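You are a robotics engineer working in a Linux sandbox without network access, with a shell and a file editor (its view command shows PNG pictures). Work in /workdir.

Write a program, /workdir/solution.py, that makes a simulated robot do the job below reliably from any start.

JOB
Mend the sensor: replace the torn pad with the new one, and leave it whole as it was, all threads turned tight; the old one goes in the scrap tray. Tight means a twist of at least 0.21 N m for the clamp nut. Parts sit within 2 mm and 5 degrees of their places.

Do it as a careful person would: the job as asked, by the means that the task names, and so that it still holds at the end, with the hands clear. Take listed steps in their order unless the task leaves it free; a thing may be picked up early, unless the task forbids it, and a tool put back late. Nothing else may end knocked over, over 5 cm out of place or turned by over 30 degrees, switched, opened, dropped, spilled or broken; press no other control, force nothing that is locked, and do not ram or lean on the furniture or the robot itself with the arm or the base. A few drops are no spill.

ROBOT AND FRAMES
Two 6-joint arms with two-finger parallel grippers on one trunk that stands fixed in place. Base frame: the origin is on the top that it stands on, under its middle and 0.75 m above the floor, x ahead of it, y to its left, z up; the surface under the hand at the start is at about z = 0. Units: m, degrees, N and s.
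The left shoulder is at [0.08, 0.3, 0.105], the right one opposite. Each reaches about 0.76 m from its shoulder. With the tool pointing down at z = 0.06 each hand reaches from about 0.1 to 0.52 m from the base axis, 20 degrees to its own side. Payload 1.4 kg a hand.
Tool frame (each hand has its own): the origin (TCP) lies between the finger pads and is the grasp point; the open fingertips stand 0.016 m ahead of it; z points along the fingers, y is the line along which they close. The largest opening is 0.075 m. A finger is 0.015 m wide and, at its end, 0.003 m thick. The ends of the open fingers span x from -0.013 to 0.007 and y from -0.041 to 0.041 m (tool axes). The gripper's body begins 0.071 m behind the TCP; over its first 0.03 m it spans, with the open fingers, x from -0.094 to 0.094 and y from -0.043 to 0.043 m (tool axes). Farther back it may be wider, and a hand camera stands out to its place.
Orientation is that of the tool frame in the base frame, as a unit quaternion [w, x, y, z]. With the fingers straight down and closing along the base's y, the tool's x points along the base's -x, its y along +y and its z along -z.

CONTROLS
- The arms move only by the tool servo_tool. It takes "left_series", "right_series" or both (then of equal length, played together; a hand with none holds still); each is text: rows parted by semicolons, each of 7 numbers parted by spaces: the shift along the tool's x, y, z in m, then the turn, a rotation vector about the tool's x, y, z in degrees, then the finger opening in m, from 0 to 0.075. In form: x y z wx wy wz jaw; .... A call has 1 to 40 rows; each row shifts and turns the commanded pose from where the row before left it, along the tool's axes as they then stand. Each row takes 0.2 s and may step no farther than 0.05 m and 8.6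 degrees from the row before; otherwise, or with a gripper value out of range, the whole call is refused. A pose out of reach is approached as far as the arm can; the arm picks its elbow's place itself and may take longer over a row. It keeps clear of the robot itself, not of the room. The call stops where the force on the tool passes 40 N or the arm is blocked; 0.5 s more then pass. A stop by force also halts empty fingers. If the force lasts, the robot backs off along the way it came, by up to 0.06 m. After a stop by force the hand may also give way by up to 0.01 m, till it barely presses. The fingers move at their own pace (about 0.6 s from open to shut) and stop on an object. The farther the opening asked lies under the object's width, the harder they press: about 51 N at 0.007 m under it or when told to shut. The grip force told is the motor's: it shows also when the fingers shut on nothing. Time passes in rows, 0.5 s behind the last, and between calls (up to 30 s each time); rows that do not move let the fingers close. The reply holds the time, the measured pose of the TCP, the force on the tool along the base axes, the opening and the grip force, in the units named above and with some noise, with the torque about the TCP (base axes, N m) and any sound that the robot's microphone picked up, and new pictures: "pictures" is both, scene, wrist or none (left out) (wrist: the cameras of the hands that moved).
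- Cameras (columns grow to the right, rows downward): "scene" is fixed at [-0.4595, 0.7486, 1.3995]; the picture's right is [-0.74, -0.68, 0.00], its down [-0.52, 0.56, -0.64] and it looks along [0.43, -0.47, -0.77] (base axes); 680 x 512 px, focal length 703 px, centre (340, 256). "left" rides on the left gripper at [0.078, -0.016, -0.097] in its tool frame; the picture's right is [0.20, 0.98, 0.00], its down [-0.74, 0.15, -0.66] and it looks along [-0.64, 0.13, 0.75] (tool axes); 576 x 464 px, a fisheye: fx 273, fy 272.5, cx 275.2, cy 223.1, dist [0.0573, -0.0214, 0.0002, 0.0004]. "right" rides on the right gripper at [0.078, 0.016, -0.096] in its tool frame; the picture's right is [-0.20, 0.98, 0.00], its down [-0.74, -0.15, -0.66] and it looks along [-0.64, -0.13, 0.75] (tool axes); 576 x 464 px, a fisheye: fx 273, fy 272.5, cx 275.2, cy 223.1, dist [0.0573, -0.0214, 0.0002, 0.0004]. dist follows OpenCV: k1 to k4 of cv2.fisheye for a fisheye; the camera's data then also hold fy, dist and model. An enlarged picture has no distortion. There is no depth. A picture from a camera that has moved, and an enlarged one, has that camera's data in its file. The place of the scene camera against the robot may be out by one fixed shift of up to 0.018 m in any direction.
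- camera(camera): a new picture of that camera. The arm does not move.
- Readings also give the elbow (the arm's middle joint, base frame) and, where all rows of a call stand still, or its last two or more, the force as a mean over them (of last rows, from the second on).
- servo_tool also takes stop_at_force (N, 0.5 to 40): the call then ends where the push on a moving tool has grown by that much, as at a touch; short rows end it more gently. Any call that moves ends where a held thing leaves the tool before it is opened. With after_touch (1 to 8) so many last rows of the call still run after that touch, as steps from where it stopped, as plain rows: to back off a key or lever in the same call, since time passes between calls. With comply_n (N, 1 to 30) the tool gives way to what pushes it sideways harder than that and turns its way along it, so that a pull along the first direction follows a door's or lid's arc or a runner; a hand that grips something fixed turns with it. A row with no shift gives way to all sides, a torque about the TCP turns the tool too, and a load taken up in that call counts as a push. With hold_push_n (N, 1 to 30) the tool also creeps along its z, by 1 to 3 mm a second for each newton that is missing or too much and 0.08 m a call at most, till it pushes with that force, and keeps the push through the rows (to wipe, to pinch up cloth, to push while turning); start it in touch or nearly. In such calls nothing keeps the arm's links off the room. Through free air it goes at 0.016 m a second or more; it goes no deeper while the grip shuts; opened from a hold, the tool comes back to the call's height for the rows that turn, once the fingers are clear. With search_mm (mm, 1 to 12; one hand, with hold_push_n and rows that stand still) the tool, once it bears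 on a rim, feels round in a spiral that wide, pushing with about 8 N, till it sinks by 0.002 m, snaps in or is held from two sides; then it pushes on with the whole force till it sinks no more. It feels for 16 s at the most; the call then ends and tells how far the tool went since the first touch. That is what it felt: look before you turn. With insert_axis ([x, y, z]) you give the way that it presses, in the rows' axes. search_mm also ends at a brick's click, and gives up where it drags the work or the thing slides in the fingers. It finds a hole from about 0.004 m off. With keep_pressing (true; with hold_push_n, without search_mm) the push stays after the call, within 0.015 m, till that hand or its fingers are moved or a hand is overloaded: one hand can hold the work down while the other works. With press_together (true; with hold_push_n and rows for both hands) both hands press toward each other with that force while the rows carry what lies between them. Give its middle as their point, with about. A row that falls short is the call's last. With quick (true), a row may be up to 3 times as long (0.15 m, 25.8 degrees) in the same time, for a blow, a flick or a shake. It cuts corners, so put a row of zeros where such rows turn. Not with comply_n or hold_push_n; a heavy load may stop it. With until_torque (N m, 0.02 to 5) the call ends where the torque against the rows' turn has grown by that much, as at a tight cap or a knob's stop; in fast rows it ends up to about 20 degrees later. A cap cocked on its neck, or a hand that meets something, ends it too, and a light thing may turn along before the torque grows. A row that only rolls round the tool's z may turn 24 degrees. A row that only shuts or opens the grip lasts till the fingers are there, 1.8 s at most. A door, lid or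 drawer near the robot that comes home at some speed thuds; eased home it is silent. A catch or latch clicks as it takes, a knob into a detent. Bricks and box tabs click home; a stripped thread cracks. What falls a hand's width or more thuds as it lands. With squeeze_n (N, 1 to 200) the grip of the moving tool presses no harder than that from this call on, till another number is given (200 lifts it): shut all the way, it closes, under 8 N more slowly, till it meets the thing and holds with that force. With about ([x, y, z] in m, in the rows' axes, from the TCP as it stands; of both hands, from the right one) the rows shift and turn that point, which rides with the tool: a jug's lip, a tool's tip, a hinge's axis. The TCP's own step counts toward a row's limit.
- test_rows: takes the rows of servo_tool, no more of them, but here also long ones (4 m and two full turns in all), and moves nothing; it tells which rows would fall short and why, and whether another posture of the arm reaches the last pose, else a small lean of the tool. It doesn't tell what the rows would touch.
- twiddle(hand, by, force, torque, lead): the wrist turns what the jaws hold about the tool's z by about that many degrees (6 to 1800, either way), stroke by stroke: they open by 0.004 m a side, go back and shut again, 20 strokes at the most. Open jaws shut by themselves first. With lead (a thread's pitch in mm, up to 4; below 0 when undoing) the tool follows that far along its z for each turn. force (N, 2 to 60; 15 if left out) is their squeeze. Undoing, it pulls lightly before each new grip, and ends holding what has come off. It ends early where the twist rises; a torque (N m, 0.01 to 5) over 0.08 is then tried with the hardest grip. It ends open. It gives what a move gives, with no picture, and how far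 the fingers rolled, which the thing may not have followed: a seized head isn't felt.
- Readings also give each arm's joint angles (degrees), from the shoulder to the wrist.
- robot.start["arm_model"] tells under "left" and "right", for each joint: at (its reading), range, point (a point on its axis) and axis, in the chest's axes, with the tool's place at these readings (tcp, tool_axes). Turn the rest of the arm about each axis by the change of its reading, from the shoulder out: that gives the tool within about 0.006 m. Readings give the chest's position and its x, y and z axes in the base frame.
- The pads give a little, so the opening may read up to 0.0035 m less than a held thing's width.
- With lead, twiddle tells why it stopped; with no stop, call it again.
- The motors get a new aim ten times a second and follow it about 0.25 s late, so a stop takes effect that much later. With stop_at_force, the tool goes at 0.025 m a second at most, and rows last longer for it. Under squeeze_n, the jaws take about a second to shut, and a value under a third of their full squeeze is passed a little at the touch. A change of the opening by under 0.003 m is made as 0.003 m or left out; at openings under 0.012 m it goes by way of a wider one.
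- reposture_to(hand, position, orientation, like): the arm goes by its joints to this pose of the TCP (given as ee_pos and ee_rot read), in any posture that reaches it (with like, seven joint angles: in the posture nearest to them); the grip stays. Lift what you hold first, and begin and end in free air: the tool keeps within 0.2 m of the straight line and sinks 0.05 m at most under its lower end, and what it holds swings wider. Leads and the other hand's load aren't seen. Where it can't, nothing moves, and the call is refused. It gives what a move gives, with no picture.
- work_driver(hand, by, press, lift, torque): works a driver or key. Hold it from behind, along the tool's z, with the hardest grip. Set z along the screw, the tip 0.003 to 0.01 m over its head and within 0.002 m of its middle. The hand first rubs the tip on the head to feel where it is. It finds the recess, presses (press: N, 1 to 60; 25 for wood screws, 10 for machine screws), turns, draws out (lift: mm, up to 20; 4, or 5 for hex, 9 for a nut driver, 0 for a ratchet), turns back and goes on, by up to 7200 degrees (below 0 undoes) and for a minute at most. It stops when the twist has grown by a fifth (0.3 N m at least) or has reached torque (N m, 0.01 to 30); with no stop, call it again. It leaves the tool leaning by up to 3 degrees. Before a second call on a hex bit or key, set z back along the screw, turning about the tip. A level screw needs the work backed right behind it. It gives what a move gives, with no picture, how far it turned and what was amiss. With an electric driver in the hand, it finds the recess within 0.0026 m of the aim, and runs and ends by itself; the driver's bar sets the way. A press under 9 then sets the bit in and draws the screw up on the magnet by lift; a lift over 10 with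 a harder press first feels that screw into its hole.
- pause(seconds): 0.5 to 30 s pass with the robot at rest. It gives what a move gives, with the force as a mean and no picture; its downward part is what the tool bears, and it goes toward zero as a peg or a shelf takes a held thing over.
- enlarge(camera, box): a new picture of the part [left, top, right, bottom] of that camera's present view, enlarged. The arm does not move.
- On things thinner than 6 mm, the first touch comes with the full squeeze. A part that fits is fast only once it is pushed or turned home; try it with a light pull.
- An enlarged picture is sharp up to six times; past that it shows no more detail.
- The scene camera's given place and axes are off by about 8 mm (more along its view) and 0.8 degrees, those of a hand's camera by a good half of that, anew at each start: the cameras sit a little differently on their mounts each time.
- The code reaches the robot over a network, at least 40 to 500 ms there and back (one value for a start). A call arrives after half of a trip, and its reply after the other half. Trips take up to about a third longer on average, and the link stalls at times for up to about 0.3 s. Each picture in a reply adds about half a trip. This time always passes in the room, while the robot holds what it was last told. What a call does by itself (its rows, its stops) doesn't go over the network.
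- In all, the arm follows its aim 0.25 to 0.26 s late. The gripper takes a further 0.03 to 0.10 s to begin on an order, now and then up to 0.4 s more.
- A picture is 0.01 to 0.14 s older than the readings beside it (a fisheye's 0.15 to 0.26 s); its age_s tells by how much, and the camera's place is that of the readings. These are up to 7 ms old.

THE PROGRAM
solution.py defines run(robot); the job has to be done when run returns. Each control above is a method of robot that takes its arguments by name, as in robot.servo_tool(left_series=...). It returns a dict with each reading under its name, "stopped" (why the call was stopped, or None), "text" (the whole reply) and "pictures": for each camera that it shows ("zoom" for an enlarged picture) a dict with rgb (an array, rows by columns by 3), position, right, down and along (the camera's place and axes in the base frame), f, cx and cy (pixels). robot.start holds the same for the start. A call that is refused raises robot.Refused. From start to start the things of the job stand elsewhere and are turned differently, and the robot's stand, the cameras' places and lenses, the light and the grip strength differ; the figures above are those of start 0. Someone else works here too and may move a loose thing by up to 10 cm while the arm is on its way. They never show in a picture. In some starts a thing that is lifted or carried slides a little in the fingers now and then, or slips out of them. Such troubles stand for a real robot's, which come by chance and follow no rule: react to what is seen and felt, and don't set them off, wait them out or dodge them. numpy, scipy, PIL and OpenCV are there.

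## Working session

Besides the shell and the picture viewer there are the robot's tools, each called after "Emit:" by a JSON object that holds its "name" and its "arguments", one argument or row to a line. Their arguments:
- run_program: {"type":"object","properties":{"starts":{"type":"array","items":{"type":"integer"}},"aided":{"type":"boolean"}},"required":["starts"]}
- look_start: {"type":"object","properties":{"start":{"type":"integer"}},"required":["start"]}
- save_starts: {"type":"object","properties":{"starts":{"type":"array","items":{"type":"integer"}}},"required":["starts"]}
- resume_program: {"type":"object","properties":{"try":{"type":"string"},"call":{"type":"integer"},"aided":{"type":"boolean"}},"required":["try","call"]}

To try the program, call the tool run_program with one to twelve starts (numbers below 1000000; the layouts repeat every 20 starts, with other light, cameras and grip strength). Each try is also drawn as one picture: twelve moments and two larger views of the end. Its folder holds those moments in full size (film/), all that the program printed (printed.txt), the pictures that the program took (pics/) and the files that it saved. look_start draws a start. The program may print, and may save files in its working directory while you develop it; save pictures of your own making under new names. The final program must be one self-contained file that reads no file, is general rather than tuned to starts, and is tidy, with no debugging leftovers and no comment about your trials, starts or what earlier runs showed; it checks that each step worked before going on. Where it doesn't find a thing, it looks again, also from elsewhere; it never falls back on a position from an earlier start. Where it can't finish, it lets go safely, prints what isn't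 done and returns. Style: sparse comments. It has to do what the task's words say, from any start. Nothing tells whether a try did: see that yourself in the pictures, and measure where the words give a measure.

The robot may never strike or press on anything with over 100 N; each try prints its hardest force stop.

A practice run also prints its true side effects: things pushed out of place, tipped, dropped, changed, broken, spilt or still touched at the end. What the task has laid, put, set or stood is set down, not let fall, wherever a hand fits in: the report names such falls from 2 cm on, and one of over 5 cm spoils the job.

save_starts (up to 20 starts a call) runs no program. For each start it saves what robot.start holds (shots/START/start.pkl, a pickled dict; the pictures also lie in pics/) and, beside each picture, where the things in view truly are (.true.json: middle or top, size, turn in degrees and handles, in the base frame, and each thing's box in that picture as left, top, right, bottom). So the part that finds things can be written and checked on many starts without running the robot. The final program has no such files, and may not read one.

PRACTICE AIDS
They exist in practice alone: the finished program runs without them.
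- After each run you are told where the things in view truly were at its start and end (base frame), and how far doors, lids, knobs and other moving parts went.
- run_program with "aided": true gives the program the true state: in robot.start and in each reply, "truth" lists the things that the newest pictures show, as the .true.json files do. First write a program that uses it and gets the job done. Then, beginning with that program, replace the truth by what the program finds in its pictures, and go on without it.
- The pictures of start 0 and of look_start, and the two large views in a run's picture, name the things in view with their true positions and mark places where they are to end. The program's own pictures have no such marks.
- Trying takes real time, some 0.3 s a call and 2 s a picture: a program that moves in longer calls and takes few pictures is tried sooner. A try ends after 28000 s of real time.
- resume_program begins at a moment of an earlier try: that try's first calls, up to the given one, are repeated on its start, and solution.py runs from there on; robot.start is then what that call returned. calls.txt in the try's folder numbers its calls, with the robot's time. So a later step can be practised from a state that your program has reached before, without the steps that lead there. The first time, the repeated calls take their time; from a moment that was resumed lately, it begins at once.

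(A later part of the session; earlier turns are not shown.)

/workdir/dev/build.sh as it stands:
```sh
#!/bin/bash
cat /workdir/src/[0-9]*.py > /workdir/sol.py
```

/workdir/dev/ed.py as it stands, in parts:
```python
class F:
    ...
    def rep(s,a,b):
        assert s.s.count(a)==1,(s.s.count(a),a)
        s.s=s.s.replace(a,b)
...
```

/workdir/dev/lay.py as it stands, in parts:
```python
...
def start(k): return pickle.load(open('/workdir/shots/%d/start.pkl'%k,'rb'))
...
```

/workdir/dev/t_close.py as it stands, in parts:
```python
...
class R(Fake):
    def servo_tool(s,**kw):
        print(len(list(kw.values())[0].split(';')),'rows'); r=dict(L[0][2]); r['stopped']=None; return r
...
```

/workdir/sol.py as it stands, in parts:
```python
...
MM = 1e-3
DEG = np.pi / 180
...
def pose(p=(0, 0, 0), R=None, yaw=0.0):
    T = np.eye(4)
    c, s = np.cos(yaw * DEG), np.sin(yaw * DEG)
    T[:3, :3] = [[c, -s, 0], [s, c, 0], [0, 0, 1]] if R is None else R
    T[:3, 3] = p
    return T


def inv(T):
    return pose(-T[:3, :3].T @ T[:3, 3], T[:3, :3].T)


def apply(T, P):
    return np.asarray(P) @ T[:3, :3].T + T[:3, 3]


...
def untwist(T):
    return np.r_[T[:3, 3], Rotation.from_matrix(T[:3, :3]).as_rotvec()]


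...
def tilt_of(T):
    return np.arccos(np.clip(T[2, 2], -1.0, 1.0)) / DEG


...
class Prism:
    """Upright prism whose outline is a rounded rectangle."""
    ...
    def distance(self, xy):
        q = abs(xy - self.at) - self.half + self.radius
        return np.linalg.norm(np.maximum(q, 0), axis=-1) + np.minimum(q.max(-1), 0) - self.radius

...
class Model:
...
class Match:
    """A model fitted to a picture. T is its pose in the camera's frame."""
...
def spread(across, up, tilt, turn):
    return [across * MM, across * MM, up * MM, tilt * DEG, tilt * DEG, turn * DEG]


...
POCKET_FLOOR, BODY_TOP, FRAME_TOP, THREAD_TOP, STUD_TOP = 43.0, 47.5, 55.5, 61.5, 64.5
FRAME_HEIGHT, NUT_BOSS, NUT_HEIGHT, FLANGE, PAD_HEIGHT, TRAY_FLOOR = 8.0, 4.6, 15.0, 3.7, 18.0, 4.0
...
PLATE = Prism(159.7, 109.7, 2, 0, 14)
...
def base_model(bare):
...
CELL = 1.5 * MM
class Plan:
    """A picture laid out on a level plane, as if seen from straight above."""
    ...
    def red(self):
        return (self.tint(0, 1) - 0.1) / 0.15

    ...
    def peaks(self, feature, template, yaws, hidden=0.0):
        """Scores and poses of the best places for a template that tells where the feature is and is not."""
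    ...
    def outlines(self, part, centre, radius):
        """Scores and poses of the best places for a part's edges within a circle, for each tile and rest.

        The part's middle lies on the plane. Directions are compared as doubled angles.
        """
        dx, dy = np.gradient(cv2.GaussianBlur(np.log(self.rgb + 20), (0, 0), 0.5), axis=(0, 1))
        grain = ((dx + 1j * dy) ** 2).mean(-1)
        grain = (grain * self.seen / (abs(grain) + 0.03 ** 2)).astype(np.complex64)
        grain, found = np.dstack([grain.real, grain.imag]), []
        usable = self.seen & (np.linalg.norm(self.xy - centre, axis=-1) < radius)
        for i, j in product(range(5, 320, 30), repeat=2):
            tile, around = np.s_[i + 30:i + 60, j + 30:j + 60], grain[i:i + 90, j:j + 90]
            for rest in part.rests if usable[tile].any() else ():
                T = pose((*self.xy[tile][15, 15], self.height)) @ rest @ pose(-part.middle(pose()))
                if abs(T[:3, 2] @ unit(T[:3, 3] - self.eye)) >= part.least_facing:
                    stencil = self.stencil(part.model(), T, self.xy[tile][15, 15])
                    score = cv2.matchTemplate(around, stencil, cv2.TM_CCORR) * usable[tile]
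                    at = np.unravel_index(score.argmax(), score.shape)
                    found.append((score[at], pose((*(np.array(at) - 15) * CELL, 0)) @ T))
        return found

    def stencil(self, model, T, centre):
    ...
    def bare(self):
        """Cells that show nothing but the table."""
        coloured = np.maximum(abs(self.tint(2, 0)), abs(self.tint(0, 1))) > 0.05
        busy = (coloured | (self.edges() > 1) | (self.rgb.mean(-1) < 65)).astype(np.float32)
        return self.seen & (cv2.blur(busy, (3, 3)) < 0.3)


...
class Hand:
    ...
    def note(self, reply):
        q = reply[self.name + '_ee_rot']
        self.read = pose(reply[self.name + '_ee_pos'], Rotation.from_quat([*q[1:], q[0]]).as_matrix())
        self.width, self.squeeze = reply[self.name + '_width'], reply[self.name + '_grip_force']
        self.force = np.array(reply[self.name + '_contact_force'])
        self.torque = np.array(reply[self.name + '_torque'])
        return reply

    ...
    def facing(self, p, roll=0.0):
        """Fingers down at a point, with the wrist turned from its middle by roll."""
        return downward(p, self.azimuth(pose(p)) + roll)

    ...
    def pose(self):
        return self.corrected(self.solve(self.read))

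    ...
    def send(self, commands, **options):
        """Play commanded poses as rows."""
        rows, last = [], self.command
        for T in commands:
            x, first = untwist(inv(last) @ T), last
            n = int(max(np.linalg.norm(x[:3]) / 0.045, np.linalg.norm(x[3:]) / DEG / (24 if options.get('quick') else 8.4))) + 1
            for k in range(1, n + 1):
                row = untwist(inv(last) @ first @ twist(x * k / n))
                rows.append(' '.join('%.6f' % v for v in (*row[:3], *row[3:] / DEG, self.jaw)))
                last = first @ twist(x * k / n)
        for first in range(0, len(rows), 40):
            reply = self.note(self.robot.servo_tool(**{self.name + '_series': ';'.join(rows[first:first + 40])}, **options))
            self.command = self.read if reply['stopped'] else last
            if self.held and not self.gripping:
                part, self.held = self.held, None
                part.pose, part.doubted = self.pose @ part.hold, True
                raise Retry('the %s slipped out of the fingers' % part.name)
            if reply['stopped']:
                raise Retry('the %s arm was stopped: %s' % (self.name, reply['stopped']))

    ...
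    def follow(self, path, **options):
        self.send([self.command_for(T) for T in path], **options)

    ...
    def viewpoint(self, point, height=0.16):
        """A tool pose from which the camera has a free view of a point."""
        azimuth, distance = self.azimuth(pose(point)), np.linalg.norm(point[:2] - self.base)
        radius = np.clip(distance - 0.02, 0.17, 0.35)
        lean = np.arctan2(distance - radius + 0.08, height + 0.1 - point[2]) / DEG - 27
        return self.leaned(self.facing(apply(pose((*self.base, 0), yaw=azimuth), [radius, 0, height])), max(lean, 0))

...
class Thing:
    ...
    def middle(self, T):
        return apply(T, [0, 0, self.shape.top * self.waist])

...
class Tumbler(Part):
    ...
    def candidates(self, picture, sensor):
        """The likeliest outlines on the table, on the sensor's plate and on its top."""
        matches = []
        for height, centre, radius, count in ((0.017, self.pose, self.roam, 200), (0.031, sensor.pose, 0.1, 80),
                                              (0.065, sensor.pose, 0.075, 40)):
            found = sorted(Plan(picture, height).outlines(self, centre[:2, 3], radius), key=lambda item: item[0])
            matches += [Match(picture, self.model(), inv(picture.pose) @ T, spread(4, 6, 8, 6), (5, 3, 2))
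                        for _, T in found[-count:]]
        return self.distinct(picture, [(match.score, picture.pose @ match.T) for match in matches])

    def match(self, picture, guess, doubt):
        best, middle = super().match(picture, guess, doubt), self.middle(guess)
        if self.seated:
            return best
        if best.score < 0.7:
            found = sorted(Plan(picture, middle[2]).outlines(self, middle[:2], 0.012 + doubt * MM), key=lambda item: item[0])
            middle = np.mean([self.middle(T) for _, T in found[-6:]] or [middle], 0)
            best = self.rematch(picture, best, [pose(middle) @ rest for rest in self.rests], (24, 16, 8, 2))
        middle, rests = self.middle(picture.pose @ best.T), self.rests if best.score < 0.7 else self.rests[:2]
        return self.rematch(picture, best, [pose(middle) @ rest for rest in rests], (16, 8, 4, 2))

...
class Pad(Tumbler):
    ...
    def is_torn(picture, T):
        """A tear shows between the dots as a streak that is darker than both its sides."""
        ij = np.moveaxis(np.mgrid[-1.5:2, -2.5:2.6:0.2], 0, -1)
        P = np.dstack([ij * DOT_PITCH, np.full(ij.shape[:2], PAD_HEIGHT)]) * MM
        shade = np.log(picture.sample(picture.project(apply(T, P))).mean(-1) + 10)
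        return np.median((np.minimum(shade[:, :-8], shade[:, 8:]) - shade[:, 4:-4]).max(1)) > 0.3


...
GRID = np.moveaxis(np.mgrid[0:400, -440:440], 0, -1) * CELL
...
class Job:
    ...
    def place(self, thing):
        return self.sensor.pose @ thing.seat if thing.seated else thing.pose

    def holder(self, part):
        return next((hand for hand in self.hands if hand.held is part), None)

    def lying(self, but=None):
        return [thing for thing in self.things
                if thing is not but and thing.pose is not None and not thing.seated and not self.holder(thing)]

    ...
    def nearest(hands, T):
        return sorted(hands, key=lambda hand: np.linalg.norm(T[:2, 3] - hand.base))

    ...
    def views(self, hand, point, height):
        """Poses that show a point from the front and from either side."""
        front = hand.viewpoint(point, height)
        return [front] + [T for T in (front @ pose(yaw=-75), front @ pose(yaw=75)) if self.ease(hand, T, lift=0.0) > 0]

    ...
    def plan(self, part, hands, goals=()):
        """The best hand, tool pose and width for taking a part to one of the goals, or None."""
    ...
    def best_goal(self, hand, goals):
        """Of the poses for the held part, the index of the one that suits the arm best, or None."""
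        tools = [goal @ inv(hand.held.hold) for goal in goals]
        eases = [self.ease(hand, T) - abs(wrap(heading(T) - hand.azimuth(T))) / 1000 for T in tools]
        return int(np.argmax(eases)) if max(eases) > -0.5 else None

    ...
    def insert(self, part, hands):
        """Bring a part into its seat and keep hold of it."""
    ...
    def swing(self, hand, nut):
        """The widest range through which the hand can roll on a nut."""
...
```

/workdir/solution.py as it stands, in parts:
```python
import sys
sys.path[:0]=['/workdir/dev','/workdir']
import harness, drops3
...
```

```bash
cd /workdir && sed -n 346,700p src/60_job.py
```

```text
        part = hand.held
        for _ in range(4):
            if self.free_spot(hands, part) is None:
                self.find_room(hand, hands, part)
            spot = self.free_spot(hands, part)
            if self.set_down(hand, (*spot, 0)):
                return
            self.bare[np.linalg.norm(GRID - spot, axis=-1) < 0.03] = False
        raise Failed('the %s could not be set down' % part.name)

    def seats(self, part):
        """The poses in which a part fits. The frame goes back the way round that it was, if a hand can do that."""
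        hand, as_before = self.holder(part), [self.sensor.pose @ part.seat]
        if part is self.frame and (self.best_goal(hand, as_before) == 0 if hand else self.plan(part, self.hands, as_before)):
            return [part.seat]
        return [part.seat @ pose(yaw=turn) for turn in part.turns]

    def insert(self, part, hands):
        """Bring a part into its seat and keep hold of it."""
        seats = self.seats(part)
        hand = self.fetch(part, hands, [self.sensor.pose @ seat for seat in seats])
        best = self.best_goal(hand, [self.sensor.pose @ seat for seat in seats])
        if best is None:
            raise Retry('the %s lies badly in the fingers' % part.name)
        seat = pose(part.aim()) @ seats[best]

        def tool(height):
            return lifted(self.sensor.pose @ seat, height * MM) @ inv(part.hold)

        def observe():
            if not self.check_hold(hand) or part.slant > part.most_slant:
                self.park(hand, [hand])
                raise Retry('the %s lies badly in the fingers' % part.name)
            self.sight(hand)
            return inv(self.sensor.pose) @ hand.pose @ part.hold

        for height in (STUD_TOP + 15 - part.seat[2, 3] / MM, part.entry + 7):
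            self.go(hand, tool(height))
            observe()
        for count in range(6):
            hand.close_in(tool(part.entry + 3.5))
            corners = part.shape.corners()
            miss = apply(observe(), corners) - apply(lifted(seat, (part.entry + 3.5) * MM), corners)
            if abs(miss * [1, 1, 0.35]).max() < (0.45 + 0.08 * count) * MM:
                break
        lag = difference(hand.aim, hand.pose)
        for rubbing in (False, True):
            if rubbing:
                hand.wiggle(displaced(tool(0), lag), 1.6 * MM)
            hand.feel(-1, (part.entry + 8) * MM, 1.5 * MM)
            seen = observe()
            if part.is_in(seen):
                return hand
            if not rubbing:
                part.misses.append((seen - part.seat)[:3, 3])
        raise Retry('the %s does not go in' % part.name)

    # ------------------------------------------------------------ threads

    def over_nut(self, hand, nut, roll, rise=0.0):
        """The hand on a nut, with the fingertips above the pad."""
        height = max(nut.seat[2, 3] / MM + nut.tip, POCKET_FLOOR + PAD_HEIGHT + 2) + TIP + rise
        return hand.facing((*(self.sensor.pose @ nut.seat)[:2, 3], height * MM), roll)

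    def swing(self, hand, nut):
        """The widest range through which the hand can roll on a nut."""
        best, low = (0, 0), None
        for roll in range(-110, 111, 10):
            T = self.over_nut(hand, nut, roll)
            T[2, 3] = (THREAD_TOP + nut.tip + TIP) * MM
            if self.ease(hand, T, lift=0.0) <= 0:
                low = None
            elif low is None:
                low = roll
            elif roll - low > best[1] - best[0]:
                best = low, roll
        return best

    def hand_for(self, nut):
        hand = max(self.nearest(self.hands, self.sensor.pose @ nut.seat), key=lambda hand: np.ptp(self.swing(hand, nut)))
        if np.ptp(self.swing(hand, nut)) < 30:
            raise Failed('a clamp nut is out of reach')
        return hand

    def reach_nut(self, nut, hand, way):
        """Put the open fingers round a nut, ready to undo it (way 1) or do it up (-1)."""
        first, last = self.swing(hand, nut)[::way]
        hand.jaw = NUT_OPEN
        for roll in (last, (first + last) / 2, first):
            self.go(hand, self.over_nut(hand, nut, roll, 24))
            self.sight(hand)
        hand.move(self.over_nut(hand, nut, first), 0.004)

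    def stroke(self, hand, nut, end):
        """Roll the hand round a nut; if it grips, it follows the thread."""
        start = hand.aim
        roll = wrap(heading(start) - hand.azimuth(start))
        turns = (end - roll) / 360 * hand.gripping
        n, xy = int(abs(end - roll) / 12) + 1, self.place(nut)[:2, 3]
        done = np.minimum(np.arange(1, n + 2) / n, 1)
        if hand.gripping:
            rise = turns * THREAD_PITCH * MM * done
        else:
            rise = (self.over_nut(hand, nut, end, 3.5)[2, 3] - start[2, 3]) * np.minimum(6 * done, 1)
        nut.engaged = np.clip(nut.engaged - turns, 0.0, THREAD_TURNS)
        hand.follow([hand.facing((*xy, start[2, 3] + dz), roll + (end - roll) * k) for k, dz in zip(done, rise)], quick=True)

    def regrip(self, hand, nut, roll, jaw):
        if hand.gripping:
            hand.grip(NUT_OPEN)
            self.stroke(hand, nut, roll)
        self.sight(hand)
        hand.settle(self.over_nut(hand, nut, roll), 1.2 * MM, 2)
        hand.grip(jaw)
        if not 0.0255 < hand.width < 0.03:
            hand.grip(NUT_OPEN)
            nut.pose, nut.doubted = self.place(nut), True
            raise Retry('the fingers did not close on a clamp nut')

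    def comes_off(self, hand, nut):
        """Pull lightly on a nut. If it is free, it stays in the hand."""
        aim, nut.pose, nut.hold = hand.aim, self.place(nut), inv(hand.pose) @ self.place(nut)
        if hand.feel(1, 0.007):
            hand.follow([aim, aim])
            return False
        hand.held, nut.seated, nut.engaged = nut, False, 0.0
        return True

    def undo(self, nut, hand):
        first, last = self.swing(hand, nut)
        self.reach_nut(nut, hand, 1)
        nut.tight = False
        for count in range(int(12 * 360 / (last - first))):
            self.regrip(hand, nut, first, NUT_LIGHT if count else NUT_FIRM)
            self.stroke(hand, nut, last)
            if nut.engaged < 0.2 and self.comes_off(hand, nut):
                return
        raise Failed('a clamp nut does not come off')

    def start_thread(self, nut, hand):
        """Give a nut its first turn on the stud, and try whether it has caught."""
        last, first = self.swing(hand, nut)
        self.stroke(hand, nut, last)
        while nut.engaged < 0.25:
            self.regrip(hand, nut, first, NUT_LIGHT)
            self.stroke(hand, nut, last)
        if self.comes_off(hand, nut):
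            raise Retry('a clamp nut did not catch its thread')

    def do_up(self, nut, hand):
        """Run a nut down with a light grip, then tighten it in small steps with a firm one."""
        last, first = self.swing(hand, nut)
        while nut.engaged < FREE_TURNS - 0.05:
            self.regrip(hand, nut, first, NUT_LIGHT)
            self.stroke(hand, nut, max(last, first - (FREE_TURNS - nut.engaged) * 360))
            if hand.torque[2] > np.median(hand.roll_drag) + 0.2 and len(hand.roll_drag) > 3:
                break
            hand.roll_drag.append(hand.torque[2])
        for _ in range(int(720 / (first - last)) + 1):
            self.regrip(hand, nut, first, NUT_FIRM)
            roll, twisting = first, 0.0
            while roll > last and twisting < TIGHT:
                roll -= 4 if twisting > 0.1 else 10
                self.stroke(hand, nut, roll)
                twisting = hand.torque[2] - np.median(hand.roll_drag)
            if twisting >= TIGHT:
                return
        raise Failed('a clamp nut does not get tight')

    # ------------------------------------------------------------ steps

    def wake(self, hand):
        """Tell how the hand's camera sits, and how the arm's readings err."""
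        for point in sorted(LOOKOUTS, key=lambda p: np.linalg.norm(p[:2] - hand.base))[:5]:
            if hand.find_fingers():
                break
            self.go(hand, hand.viewpoint(point))
        else:
            raise Failed('the %s camera does not show the fingers' % hand.name)
        between = np.r_[np.mean([hand.base for hand in self.hands], 0) + [0.2, 0], 0]
        self.learn(*self.search(self.sensor, between if self.sensor.pose is None else self.sensor.pose[:3, 3], [hand]))
        for roll in (-55, 55):
            self.go(hand, hand.viewpoint(self.sensor.middle(self.sensor.pose), 0.135) @ pose(yaw=roll))
            self.sight(hand)

    def prepare(self):
        for hand in self.hands:
            hand.withdraw()
        for hand in self.hands:
            if len(hand.sightings) < 3:
                self.wake(hand)
        for thing, hand in ((self.tray, self.hands[1]), (self.new, self.hands[0])):
            if thing.pose is None:
                self.find(thing, hand.base + [0.27, 0])

    def in_the_way(self, part, margin=0.003):
        if part.seated or self.holder(part):
            return True
        return PLATE.distance(apply(inv(self.sensor.pose) @ part.pose, part.shape.corners())[:, :2]).min() < margin

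    def remove(self, part):
        if not self.holder(part):
            screwed = part.seated and part in self.nuts
            hand = self.hand_for(part) if screwed else self.choose(part)[0]
            self.find_room(hand, [hand], part)
            if screwed:
                self.undo(part, hand)
        hand = self.lift(part)
        self.park(hand, [hand])

    def scrapped(self):
        return not (self.old.seated or self.holder(self.old)) and \
            self.tray.shape.distance(apply(inv(self.tray.pose), self.old.pose[:3, 3])[:2]) < -0.022

    def scrap(self):
        goals = [self.tray.pose @ pose((0, 0, TRAY_FLOOR * MM), yaw=yaw) for yaw in range(0, 360, 45)]
        hand = self.fetch(self.old, self.hands, goals)
        self.hover(hand, (*self.tray.pose[:2, 3], TRAY_FLOOR * MM), 0.038)
        if self.locate(hand, self.tray) > 0.025:
            raise Retry('the tray has been moved')
        if not self.set_down(hand, (*self.tray.pose[:2, 3], TRAY_FLOOR * MM)):
            raise Retry('the torn pad did not get down to the floor of the tray')
        self.check_tray()

    def check_tray(self):
        hand = self.nearest(self.hands, self.tray.pose)[0]
        self.go(hand, hand.viewpoint(self.tray.pose[:3, 3] * [1, 1, 0], TRAVEL))
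        self.locate(hand, self.tray)
        self.locate(hand, self.old)

    def fit(self, part):
        hand = self.insert(part, self.hands)
        self.release(hand)
        part.seated = part.doubted = True
        if not self.inspect(hand, part):
            raise Retry('the %s is not in its seat' % part.name)

    def stand_up(self, part):
        hand = self.holder(part) or self.choose(part)[0]
        self.find_room(hand, [hand], part)
        self.park(self.lift(part), [hand])

    def fasten(self, nut):
        hand = self.hand_for(nut)
        if nut.seated:
            self.reach_nut(nut, hand, -1)
            self.regrip(hand, nut, self.swing(hand, nut)[1], NUT_LIGHT)
            hand.feel(-1, 0.005, 1.5 * MM)
        else:
            nut.engaged = 0.0
            self.insert(nut, [hand])
            hand.held, nut.seated = None, True
        if nut.engaged < 0.7:
            self.start_thread(nut, hand)
        self.do_up(nut, hand)
        hand.nudge([0, 0, 0, 0, 0, difference(hand.pose, hand.aim)[5]])
        hand.grip(NUT_OPEN)
        hand.move(lifted(hand.aim, 0.024), 0.005)
        nut.engaged = THREAD_TURNS
        if not self.inspect(hand, nut):
            raise Failed('a clamp nut jammed before it was down')
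        nut.tight = True

    def check(self):
        """Look the finished work over."""
        self.check_tray()
        hand = self.nearest(self.hands, self.sensor.pose)[0]
        self.go(hand, hand.viewpoint(self.sensor.middle(self.sensor.pose), 0.125))
        self.inspect(hand, self.new, 1.5)
        self.checked = True

    def pending(self):
        """The steps that are left, in their order."""
        if self.new.pose is None:
            return [('find the parts and mend the sensor', self.prepare)]
        above = [*self.nuts, self.frame] if not self.new.seated else [] if self.frame.seated else self.nuts
        steps = [('take off the ' + part.name, self.remove, part) for part in above if self.in_the_way(part)]
        for part in [self.new, *self.nuts] + ([] if self.scrapped() else [self.old]):
            if part.tipped:
                steps.append(('stand the %s up' % part.name, self.stand_up, part))
        if not self.scrapped():
            steps.append(('put the torn pad in the tray', self.scrap))
        for part in (self.new, self.frame):
            if not part.seated or part in above:
                steps.append(('fit the ' + part.name, self.fit, part))
        for nut in self.nuts:
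            if above or not nut.tight:
                steps.append(('tighten the ' + nut.name, self.fasten, nut))
        if steps or not self.checked:
            self.checked = False
            steps.append(('check the work', self.check))
        return steps

    def recover(self):
        """Free the fingers of a nut that is on its stud, and find what has gone astray."""
        for hand in self.hands:
            if hand.gripping and not hand.held:
                hand.grip(min(hand.width + 0.018, OPEN))
        for thing in self.things:
            if thing.doubted:
                self.find(thing, thing.pose[:2, 3])

    def leave(self):
        """Lay down what is still held and take the hands away."""
        for hand in self.hands:
            for action in (lambda: hand.held and self.park(hand, [hand]),
                           lambda: hand.held and hand.feel(-1, 0.2, 4 * MM) and self.release(hand),
                           lambda: hand.held or hand.grip(min(max(hand.jaw, hand.width + 0.018 * hand.gripping), OPEN)),
                           hand.withdraw):
                try:
                    action()
                except Exception as trouble:
                    print('While leaving:', trouble)

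    def mend(self):
        tries = Counter()
        try:
            while self.pending():
                try:
                    self.recover()
                    for words, step, *things in self.pending()[:1]:
                        tries[words] += 1
                        if tries[words] > 14:
                            raise Failed('a step went wrong again and again')
                        step(*things)
                except Retry as trouble:
                    print('Looking again:', trouble)
                    tries[None] += 1
                    if tries[None] > 40:
                        raise Failed('too much went wrong')
            print('The sensor is mended.')
        except Exception as trouble:
            print('Gave up: %s. Not done: %s.' % (trouble, ', '.join(step[0] for step in self.pending())))
        self.leave()


def run(robot):
    Job(robot).mend()
```

```bash
cd /workdir && dev/build.sh && awk 'length>125 {print FILENAME": "FNR": "length}' sol.py; python -m pyflakes sol.py 2>&1 | head; python - <<'E'
import re,ast
s=open('sol.py').read()
t=ast.parse(s)
names=set()
for n in ast.walk(t):
    if isinstance(n,(ast.FunctionDef,ast.ClassDef)): names.add(n.name)
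    if isinstance(n,ast.Assign):
        for x in n.targets:
            for y in ast.walk(x):
                if isinstance(y,ast.Name): names.add(y.id)
                if isinstance(y,ast.Attribute): names.add(y.attr)
for n in sorted(names):
    if len(re.findall(r'\b'+n+r'\b',s))<2: print('once:',n)
E
cat dev/drops.py; cat dev/ov.sh; diff sol.py dev/sol_v8.py && echo same
```

```text
sol.py: 734: 128
sol.py: 883: 126
sol.py: 988: 126
sol.py: 1176: 131
sol.py: 1319: 128
python3.13: No module named pyflakes
once: __add__
once: run
"""Dev only: lets go of a nut on purpose, in many ways, and has the program recover it."""
import sol, full, numpy as np
from full import log, name, trace
from sol import *
trace(Job,'hover',False,lambda s,a,r:'tool '+name(a[0].aim@DOWN))
def truth(robot,job,hand):
    r=robot.camera(camera='scene')
    log('TRUTH',[(t['centre'],t['tilt']) for t in r.get('truth',[]) if t['name']=='clamp nut'])
def until(job,done,step):
    for k in range(16):
        try:
            job.recover()
            if done(): return
            step()
        except Retry as e: print('Looking again:',e)
    raise Failed('too many')
def run(robot):
    full.R[0]=robot; job=Job(robot)
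    rng=np.random.default_rng(int(abs(robot.start['pictures']['scene']['rgb'].astype(float).sum()))%100000)
    until(job,lambda:job.new.pose is not None,job.prepare)
    nut=job.nuts[rng.integers(2)]
    until(job,lambda:not job.in_the_way(nut),lambda:job.remove(nut))
    for k in range(5):
        kind=['sensor','table'][k%2]; lean=rng.choice([0,0,15]) if kind=='sensor' else rng.choice([-36,36])
        log('=== DROP',k,kind,lean)
        def take():
            if kind=='table':
                for hand in job.nearest(job.hands,nut.pose):
                    Ts=[pose(nut.middle(nut.pose),yaw=y)@pitched(lean)@DOWN@pose((0,0,(4-TIP)*MM)) for y in range(0,360,20)]
                    e=[job.ease_of_taking(hand,T,nut,.0275) for T in Ts]
                    if max(e)>5:
                        T=Ts[int(np.argmax(e))]; g=inv(nut.pose)@T; nut.grasps=lambda:[(g,.0275,1)]
                        try: return job.take(nut,hand,T,.0275)
                        finally: del nut.grasps
            job.lift(nut)
        until(job,lambda:job.holder(nut),take)
        hand=job.holder(nut)
        for _ in range(300):
            if kind=='sensor': p=apply(job.sensor.pose,[np.sign(nut.seat[0,3])*rng.uniform(0.02,.085),rng.uniform(-.06,.06),.084+.015])
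            else: p=np.r_[job.free_spot([hand],nut)+rng.uniform(-.02,.02,2),.042+.015]
            T=pose(p,yaw=rng.uniform(0,360))@pitched(-lean)@DOWN@pose((0,0,(4-TIP)*MM))
            if job.ease(hand,T)>3: break
        try:
            job.go(hand,T); hand.grip(.05)
        except Retry as e: print('dropped:',e)
        robot.pause(seconds=3); t0=robot.clock
        truth(robot,job,hand)
        try:
            until(job,lambda:not nut.tipped and not job.in_the_way(nut),lambda:job.stand_up(nut))
        except Failed as e:
            print('FAILED:',e); truth(robot,job,hand); break
        log('=== RECOVERED in %.0f s'%(robot.clock-t0),name(nut.pose)); truth(robot,job,hand)
    job.leave(); log('END')
#!/bin/bash
# overview of runs: dev/ov.sh 027
for d in /workdir/runs/$1_*; do echo "== $(basename $d)"; grep -E "===|TRUTH|Looking|FAILED|Error|Gave|CRASH|mended|While" $d/out.txt | sed -E 's/^ *([0-9]+) +[0-9.]+ +/\1 /; s/Looking again: //; s/the new pad//; s/=== //; s/ is not where it was/ lost/; s/\[[-0-9. ]+y[^]]*\]//; s/DROP ([0-9]).*/DROP \1/' | cut -c1-100 | tr '\n' ';'; echo; done
same
```

```bash
cd /workdir && awk 'length>120 {print FNR": "$0}' sol.py
```

```text
734:             n = int(max(np.linalg.norm(x[:3]) / 0.045, np.linalg.norm(x[3:]) / DEG / (24 if options.get('quick') else 8.4))) + 1
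740:             reply = self.note(self.robot.servo_tool(**{self.name + '_series': ';'.join(rows[first:first + 40])}, **options))
883:         rough = max((Match(picture, model, T, spread(5, 5, 0.05, 0.05), (14, 7, 3)) for T in starts), key=lambda m: m.quality)
966:         score, T = max(plan.peaks(plan.red(), self.template, self.yaws, 0.4), key=lambda item: item[0], default=(0, None))
988:         others = sorted((Match(picture, self.model(), T, spread(6, 6, 6, 6), reaches) for T in starts), key=lambda m: m.score)
1079:             found = sorted(Plan(picture, middle[2]).outlines(self, middle[:2], 0.012 + doubt * MM), key=lambda item: item[0])
1176:             if self.is_torn(picture, T) == self.torn and tilt_of(place) < self.most_tilt and abs(place[2, 3] - guess[2, 3]) < 0.06:
1201:         model = base_model(bare=not self.frame.seated) + Model([], [Prism(40, 30, 3, BODY_TOP, POCKET_FLOOR + PAD_HEIGHT)])
1319:             for view in self.views(hand, point, 0.14) if point is near and isinstance(thing, Part) else [hand.viewpoint(point)]:
1469:         free = self.bare & (PLATE.distance(apply(inv(self.sensor.pose), np.dstack([GRID, 0 * self.bare]))[..., :2]) > 0.02)
1587:         if part is self.frame and (self.best_goal(hand, as_before) == 0 if hand else self.plan(part, self.hands, as_before)):
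1653:         hand = max(self.nearest(self.hands, self.sensor.pose @ nut.seat), key=lambda hand: np.ptp(self.swing(hand, nut)))
1679:         hand.follow([hand.facing((*xy, start[2, 3] + dz), roll + (end - roll) * k) for k, dz in zip(done, rise)], quick=True)
```

```bash
cd /workdir && python - <<'E'
import sys
sys.path.insert(0,'/workdir/dev')
from ed import F
with F('40_hand.py') as f:
    f.rep("""        rows, last = [], self.command
        for T in commands:
            x, first = untwist(inv(last) @ T), last
            n = int(max(np.linalg.norm(x[:3]) / 0.045, np.linalg.norm(x[3:]) / DEG / (24 if options.get('quick') else 8.4))) + 1
""","""        rows, last, most_turn = [], self.command, (24 if options.get('quick') else 8.4) * DEG
        for T in commands:
            x, first = untwist(inv(last) @ T), last
            n = int(max(np.linalg.norm(x[:3]) / 0.045, np.linalg.norm(x[3:]) / most_turn)) + 1
""")
    f.rep("""            reply = self.note(self.robot.servo_tool(**{self.name + '_series': ';'.join(rows[first:first + 40])}, **options))
""","""            options[self.name + '_series'] = ';'.join(rows[first:first + 40])
            reply = self.note(self.robot.servo_tool(**options))
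""")
    f.rep("""        rough = max((Match(picture, model, T, spread(5, 5, 0.05, 0.05), (14, 7, 3)) for T in starts), key=lambda m: m.quality)
        match = Match(picture, model, rough.T, spread(3, 3, 0.3, 0.3), (4, 2, 2))
""","""        rough = [Match(picture, model, T, spread(5, 5, 0.05, 0.05), (14, 7, 3)) for T in starts]
        match = Match(picture, model, max(rough, key=lambda m: m.quality).T, spread(3, 3, 0.3, 0.3), (4, 2, 2))
""")
with F('50_things.py') as f:
    f.rep("""        score, T = max(plan.peaks(plan.red(), self.template, self.yaws, 0.4), key=lambda item: item[0], default=(0, None))
""","""        found = plan.peaks(plan.red(), self.template, self.yaws, 0.4)
        score, T = max(found, key=lambda item: item[0], default=(0, None))
""")
    f.rep("""        others = sorted((Match(picture, self.model(), T, spread(6, 6, 6, 6), reaches) for T in starts), key=lambda m: m.score)
        others += [Match(picture, self.model(), other.T, spread(4, 4, 10, 6), (8, 5, 3, 2)) for other in others[-5:]]
""","""        model = self.model()
        others = sorted((Match(picture, model, T, spread(6, 6, 6, 6), reaches) for T in starts), key=lambda m: m.score)
        others += [Match(picture, model, other.T, spread(4, 4, 10, 6), (8, 5, 3, 2)) for other in others[-5:]]
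""")
    f.rep("""            found = sorted(Plan(picture, middle[2]).outlines(self, middle[:2], 0.012 + doubt * MM), key=lambda item: item[0])
""","""            found = Plan(picture, middle[2]).outlines(self, middle[:2], 0.012 + doubt * MM)
""")
    f.rep("""            found = sorted(Plan(picture, height).outlines(self, centre[:2, 3], radius), key=lambda item: item[0])
""","""            found = Plan(picture, height).outlines(self, centre[:2, 3], radius)
""")
    f.rep("""[self.middle(T) for _, T in found[-6:]]""","""[self.middle(T) for T in found[-6:]]""")
    f.rep("""for _, T in found[-count:]]""","""for T in found[-count:]]""")
    f.rep("""            if self.is_torn(picture, T) == self.torn and tilt_of(place) < self.most_tilt and abs(place[2, 3] - guess[2, 3]) < 0.06:
""","""            plausible = tilt_of(place) < self.most_tilt and abs(place[2, 3] - guess[2, 3]) < 0.06
            if plausible and self.is_torn(picture, T) == self.torn:
""")
    f.rep("""        model = base_model(bare=not self.frame.seated) + Model([], [Prism(40, 30, 3, BODY_TOP, POCKET_FLOOR + PAD_HEIGHT)])
""","""        gel = Prism(40, 30, 3, BODY_TOP, POCKET_FLOOR + PAD_HEIGHT)
        model = base_model(bare=not self.frame.seated) + Model([], [gel])
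""")
with F('35_search.py') as f:
    f.rep('''"""Scores and poses of the best places for a part's edges within a circle, for each tile and rest.''',
          '''"""The poses within a circle where a part's edges fit best, one for each tile and rest, the best last.''')
    f.rep("""                    found.append((score[at], pose((*(np.array(at) - 15) * CELL, 0)) @ T))
        return found
""","""                    found.append((score[at], pose((*(np.array(at) - 15) * CELL, 0)) @ T))
        return [T for _, T in sorted(found, key=lambda item: item[0])]
""")
with F('60_job.py') as f:
    f.rep("""            for view in self.views(hand, point, 0.14) if point is near and isinstance(thing, Part) else [hand.viewpoint(point)]:
""","""            closely = point is near and isinstance(thing, Part)
            for view in self.views(hand, point, 0.14) if closely else [hand.viewpoint(point)]:
""")
    f.rep("""        free = self.bare & (PLATE.distance(apply(inv(self.sensor.pose), np.dstack([GRID, 0 * self.bare]))[..., :2]) > 0.02)
        for thing in self.lying(part):
            free &= thing.shape.distance(apply(inv(thing.pose), np.dstack([GRID, 0 * self.bare]))[..., :2]) > 0.02
""","""        free, cells = self.bare.copy(), np.dstack([GRID, 0 * self.bare])
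        for T, shape in [(self.sensor.pose, PLATE)] + [(thing.pose, thing.shape) for thing in self.lying(part)]:
            free &= shape.distance(apply(inv(T), cells)[..., :2]) > 0.02
""")
    f.rep("""        hand, as_before = self.holder(part), [self.sensor.pose @ part.seat]
        if part is self.frame and (self.best_goal(hand, as_before) == 0 if hand else self.plan(part, self.hands, as_before)):
""","""        hand, home = self.holder(part), [self.sensor.pose @ part.seat]
        if part is self.frame and (self.best_goal(hand, home) == 0 if hand else self.plan(part, self.hands, home)):
""")
    f.rep("""        hand = max(self.nearest(self.hands, self.sensor.pose @ nut.seat), key=lambda hand: np.ptp(self.swing(hand, nut)))
""","""        hands = self.nearest(self.hands, self.sensor.pose @ nut.seat)
        hand = max(hands, key=lambda hand: np.ptp(self.swing(hand, nut)))
""")
    f.rep("""        hand.follow([hand.facing((*xy, start[2, 3] + dz), roll + (end - roll) * k) for k, dz in zip(done, rise)], quick=True)
""","""        path = [hand.facing((*xy, start[2, 3] + dz), roll + (end - roll) * k) for k, dz in zip(done, rise)]
        hand.follow(path, quick=True)
""")
E
grep -n "outlines(" src/*.py; dev/build.sh && awk 'length>120 {print FNR": "$0}' sol.py; cp sol.py dev/sol_v9.py; cp sol.py solution.py; python -c "import solution"; cat dev/harness.py
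```

```text
src/35_search.py:49:    def outlines(self, part, centre, radius):
src/50_things.py:181:            found = Plan(picture, height).outlines(self, centre[:2, 3], radius)
src/50_things.py:191:            found = Plan(picture, middle[2]).outlines(self, middle[:2], 0.012 + doubt * MM)
"""Dev only: wraps the robot, logs every call and reply, sends prints to a file; can replay an earlier log."""
import pickle, sys, time, traceback, cv2, numpy as np, contextlib
def pack(r):
    o=dict(r); o['pictures']={}
    for k,p in (r.get('pictures') or {}).items():
        q=dict(p); q['rgb']=cv2.imencode('.png',np.ascontiguousarray(p['rgb']),[cv2.IMWRITE_PNG_COMPRESSION,1])[1]; o['pictures'][k]=q
    return o
def load(d):
    out=[]
    with open(d+'/log.pkl','rb') as f:
        while True:
            try: n,kw,r=pickle.load(f)
            except EOFError: break
            for p in r.get('pictures',{}).values(): p['rgb']=cv2.imdecode(p['rgb'],1)
            out.append((n,kw,r))
    return out
class Ended(BaseException): pass
class Proxy:
    def __init__(s,robot,script=()):
        s._r=robot; s._script=script; s.start=script[0][2] if script else robot.start
        s.Refused=robot.Refused if robot else ValueError; s._f=open('log.pkl','wb') if robot else None; s.n=0; s.clock=0
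        s._log('start',{},s.start)
    def _log(s,n,kw,r):
        if s._f: pickle.dump((n,kw,pack(r)),s._f); s._f.flush()
    def __getattr__(s,n):
        def g(**kw):
            if s.n+1<len(s._script):
                name,_,r=s._script[s.n+1]
                assert name==n,'replay differs at call %d: %s for %s'%(s.n+1,n,name)
                if s.n+2==len(s._script): print('--- live from here')
            elif s._r is None: raise Ended
            else: r=getattr(s._r,n)(**kw)
            s.n+=1; s.clock=r.get('clock',s.clock); s._log(n,kw,r); return r
        return g
def go(robot,fn,replay=None,upto=None):
    with open('out.txt','w',buffering=1) as f, contextlib.redirect_stdout(f):
        t=time.time()
        try: fn(Proxy(robot,load('/workdir/runs/'+replay)[:upto+1] if replay else ()))
        except Exception: traceback.print_exc(file=f); print('CRASH',file=sys.stderr)
        print('real %.0f s'%(time.time()-t))
```

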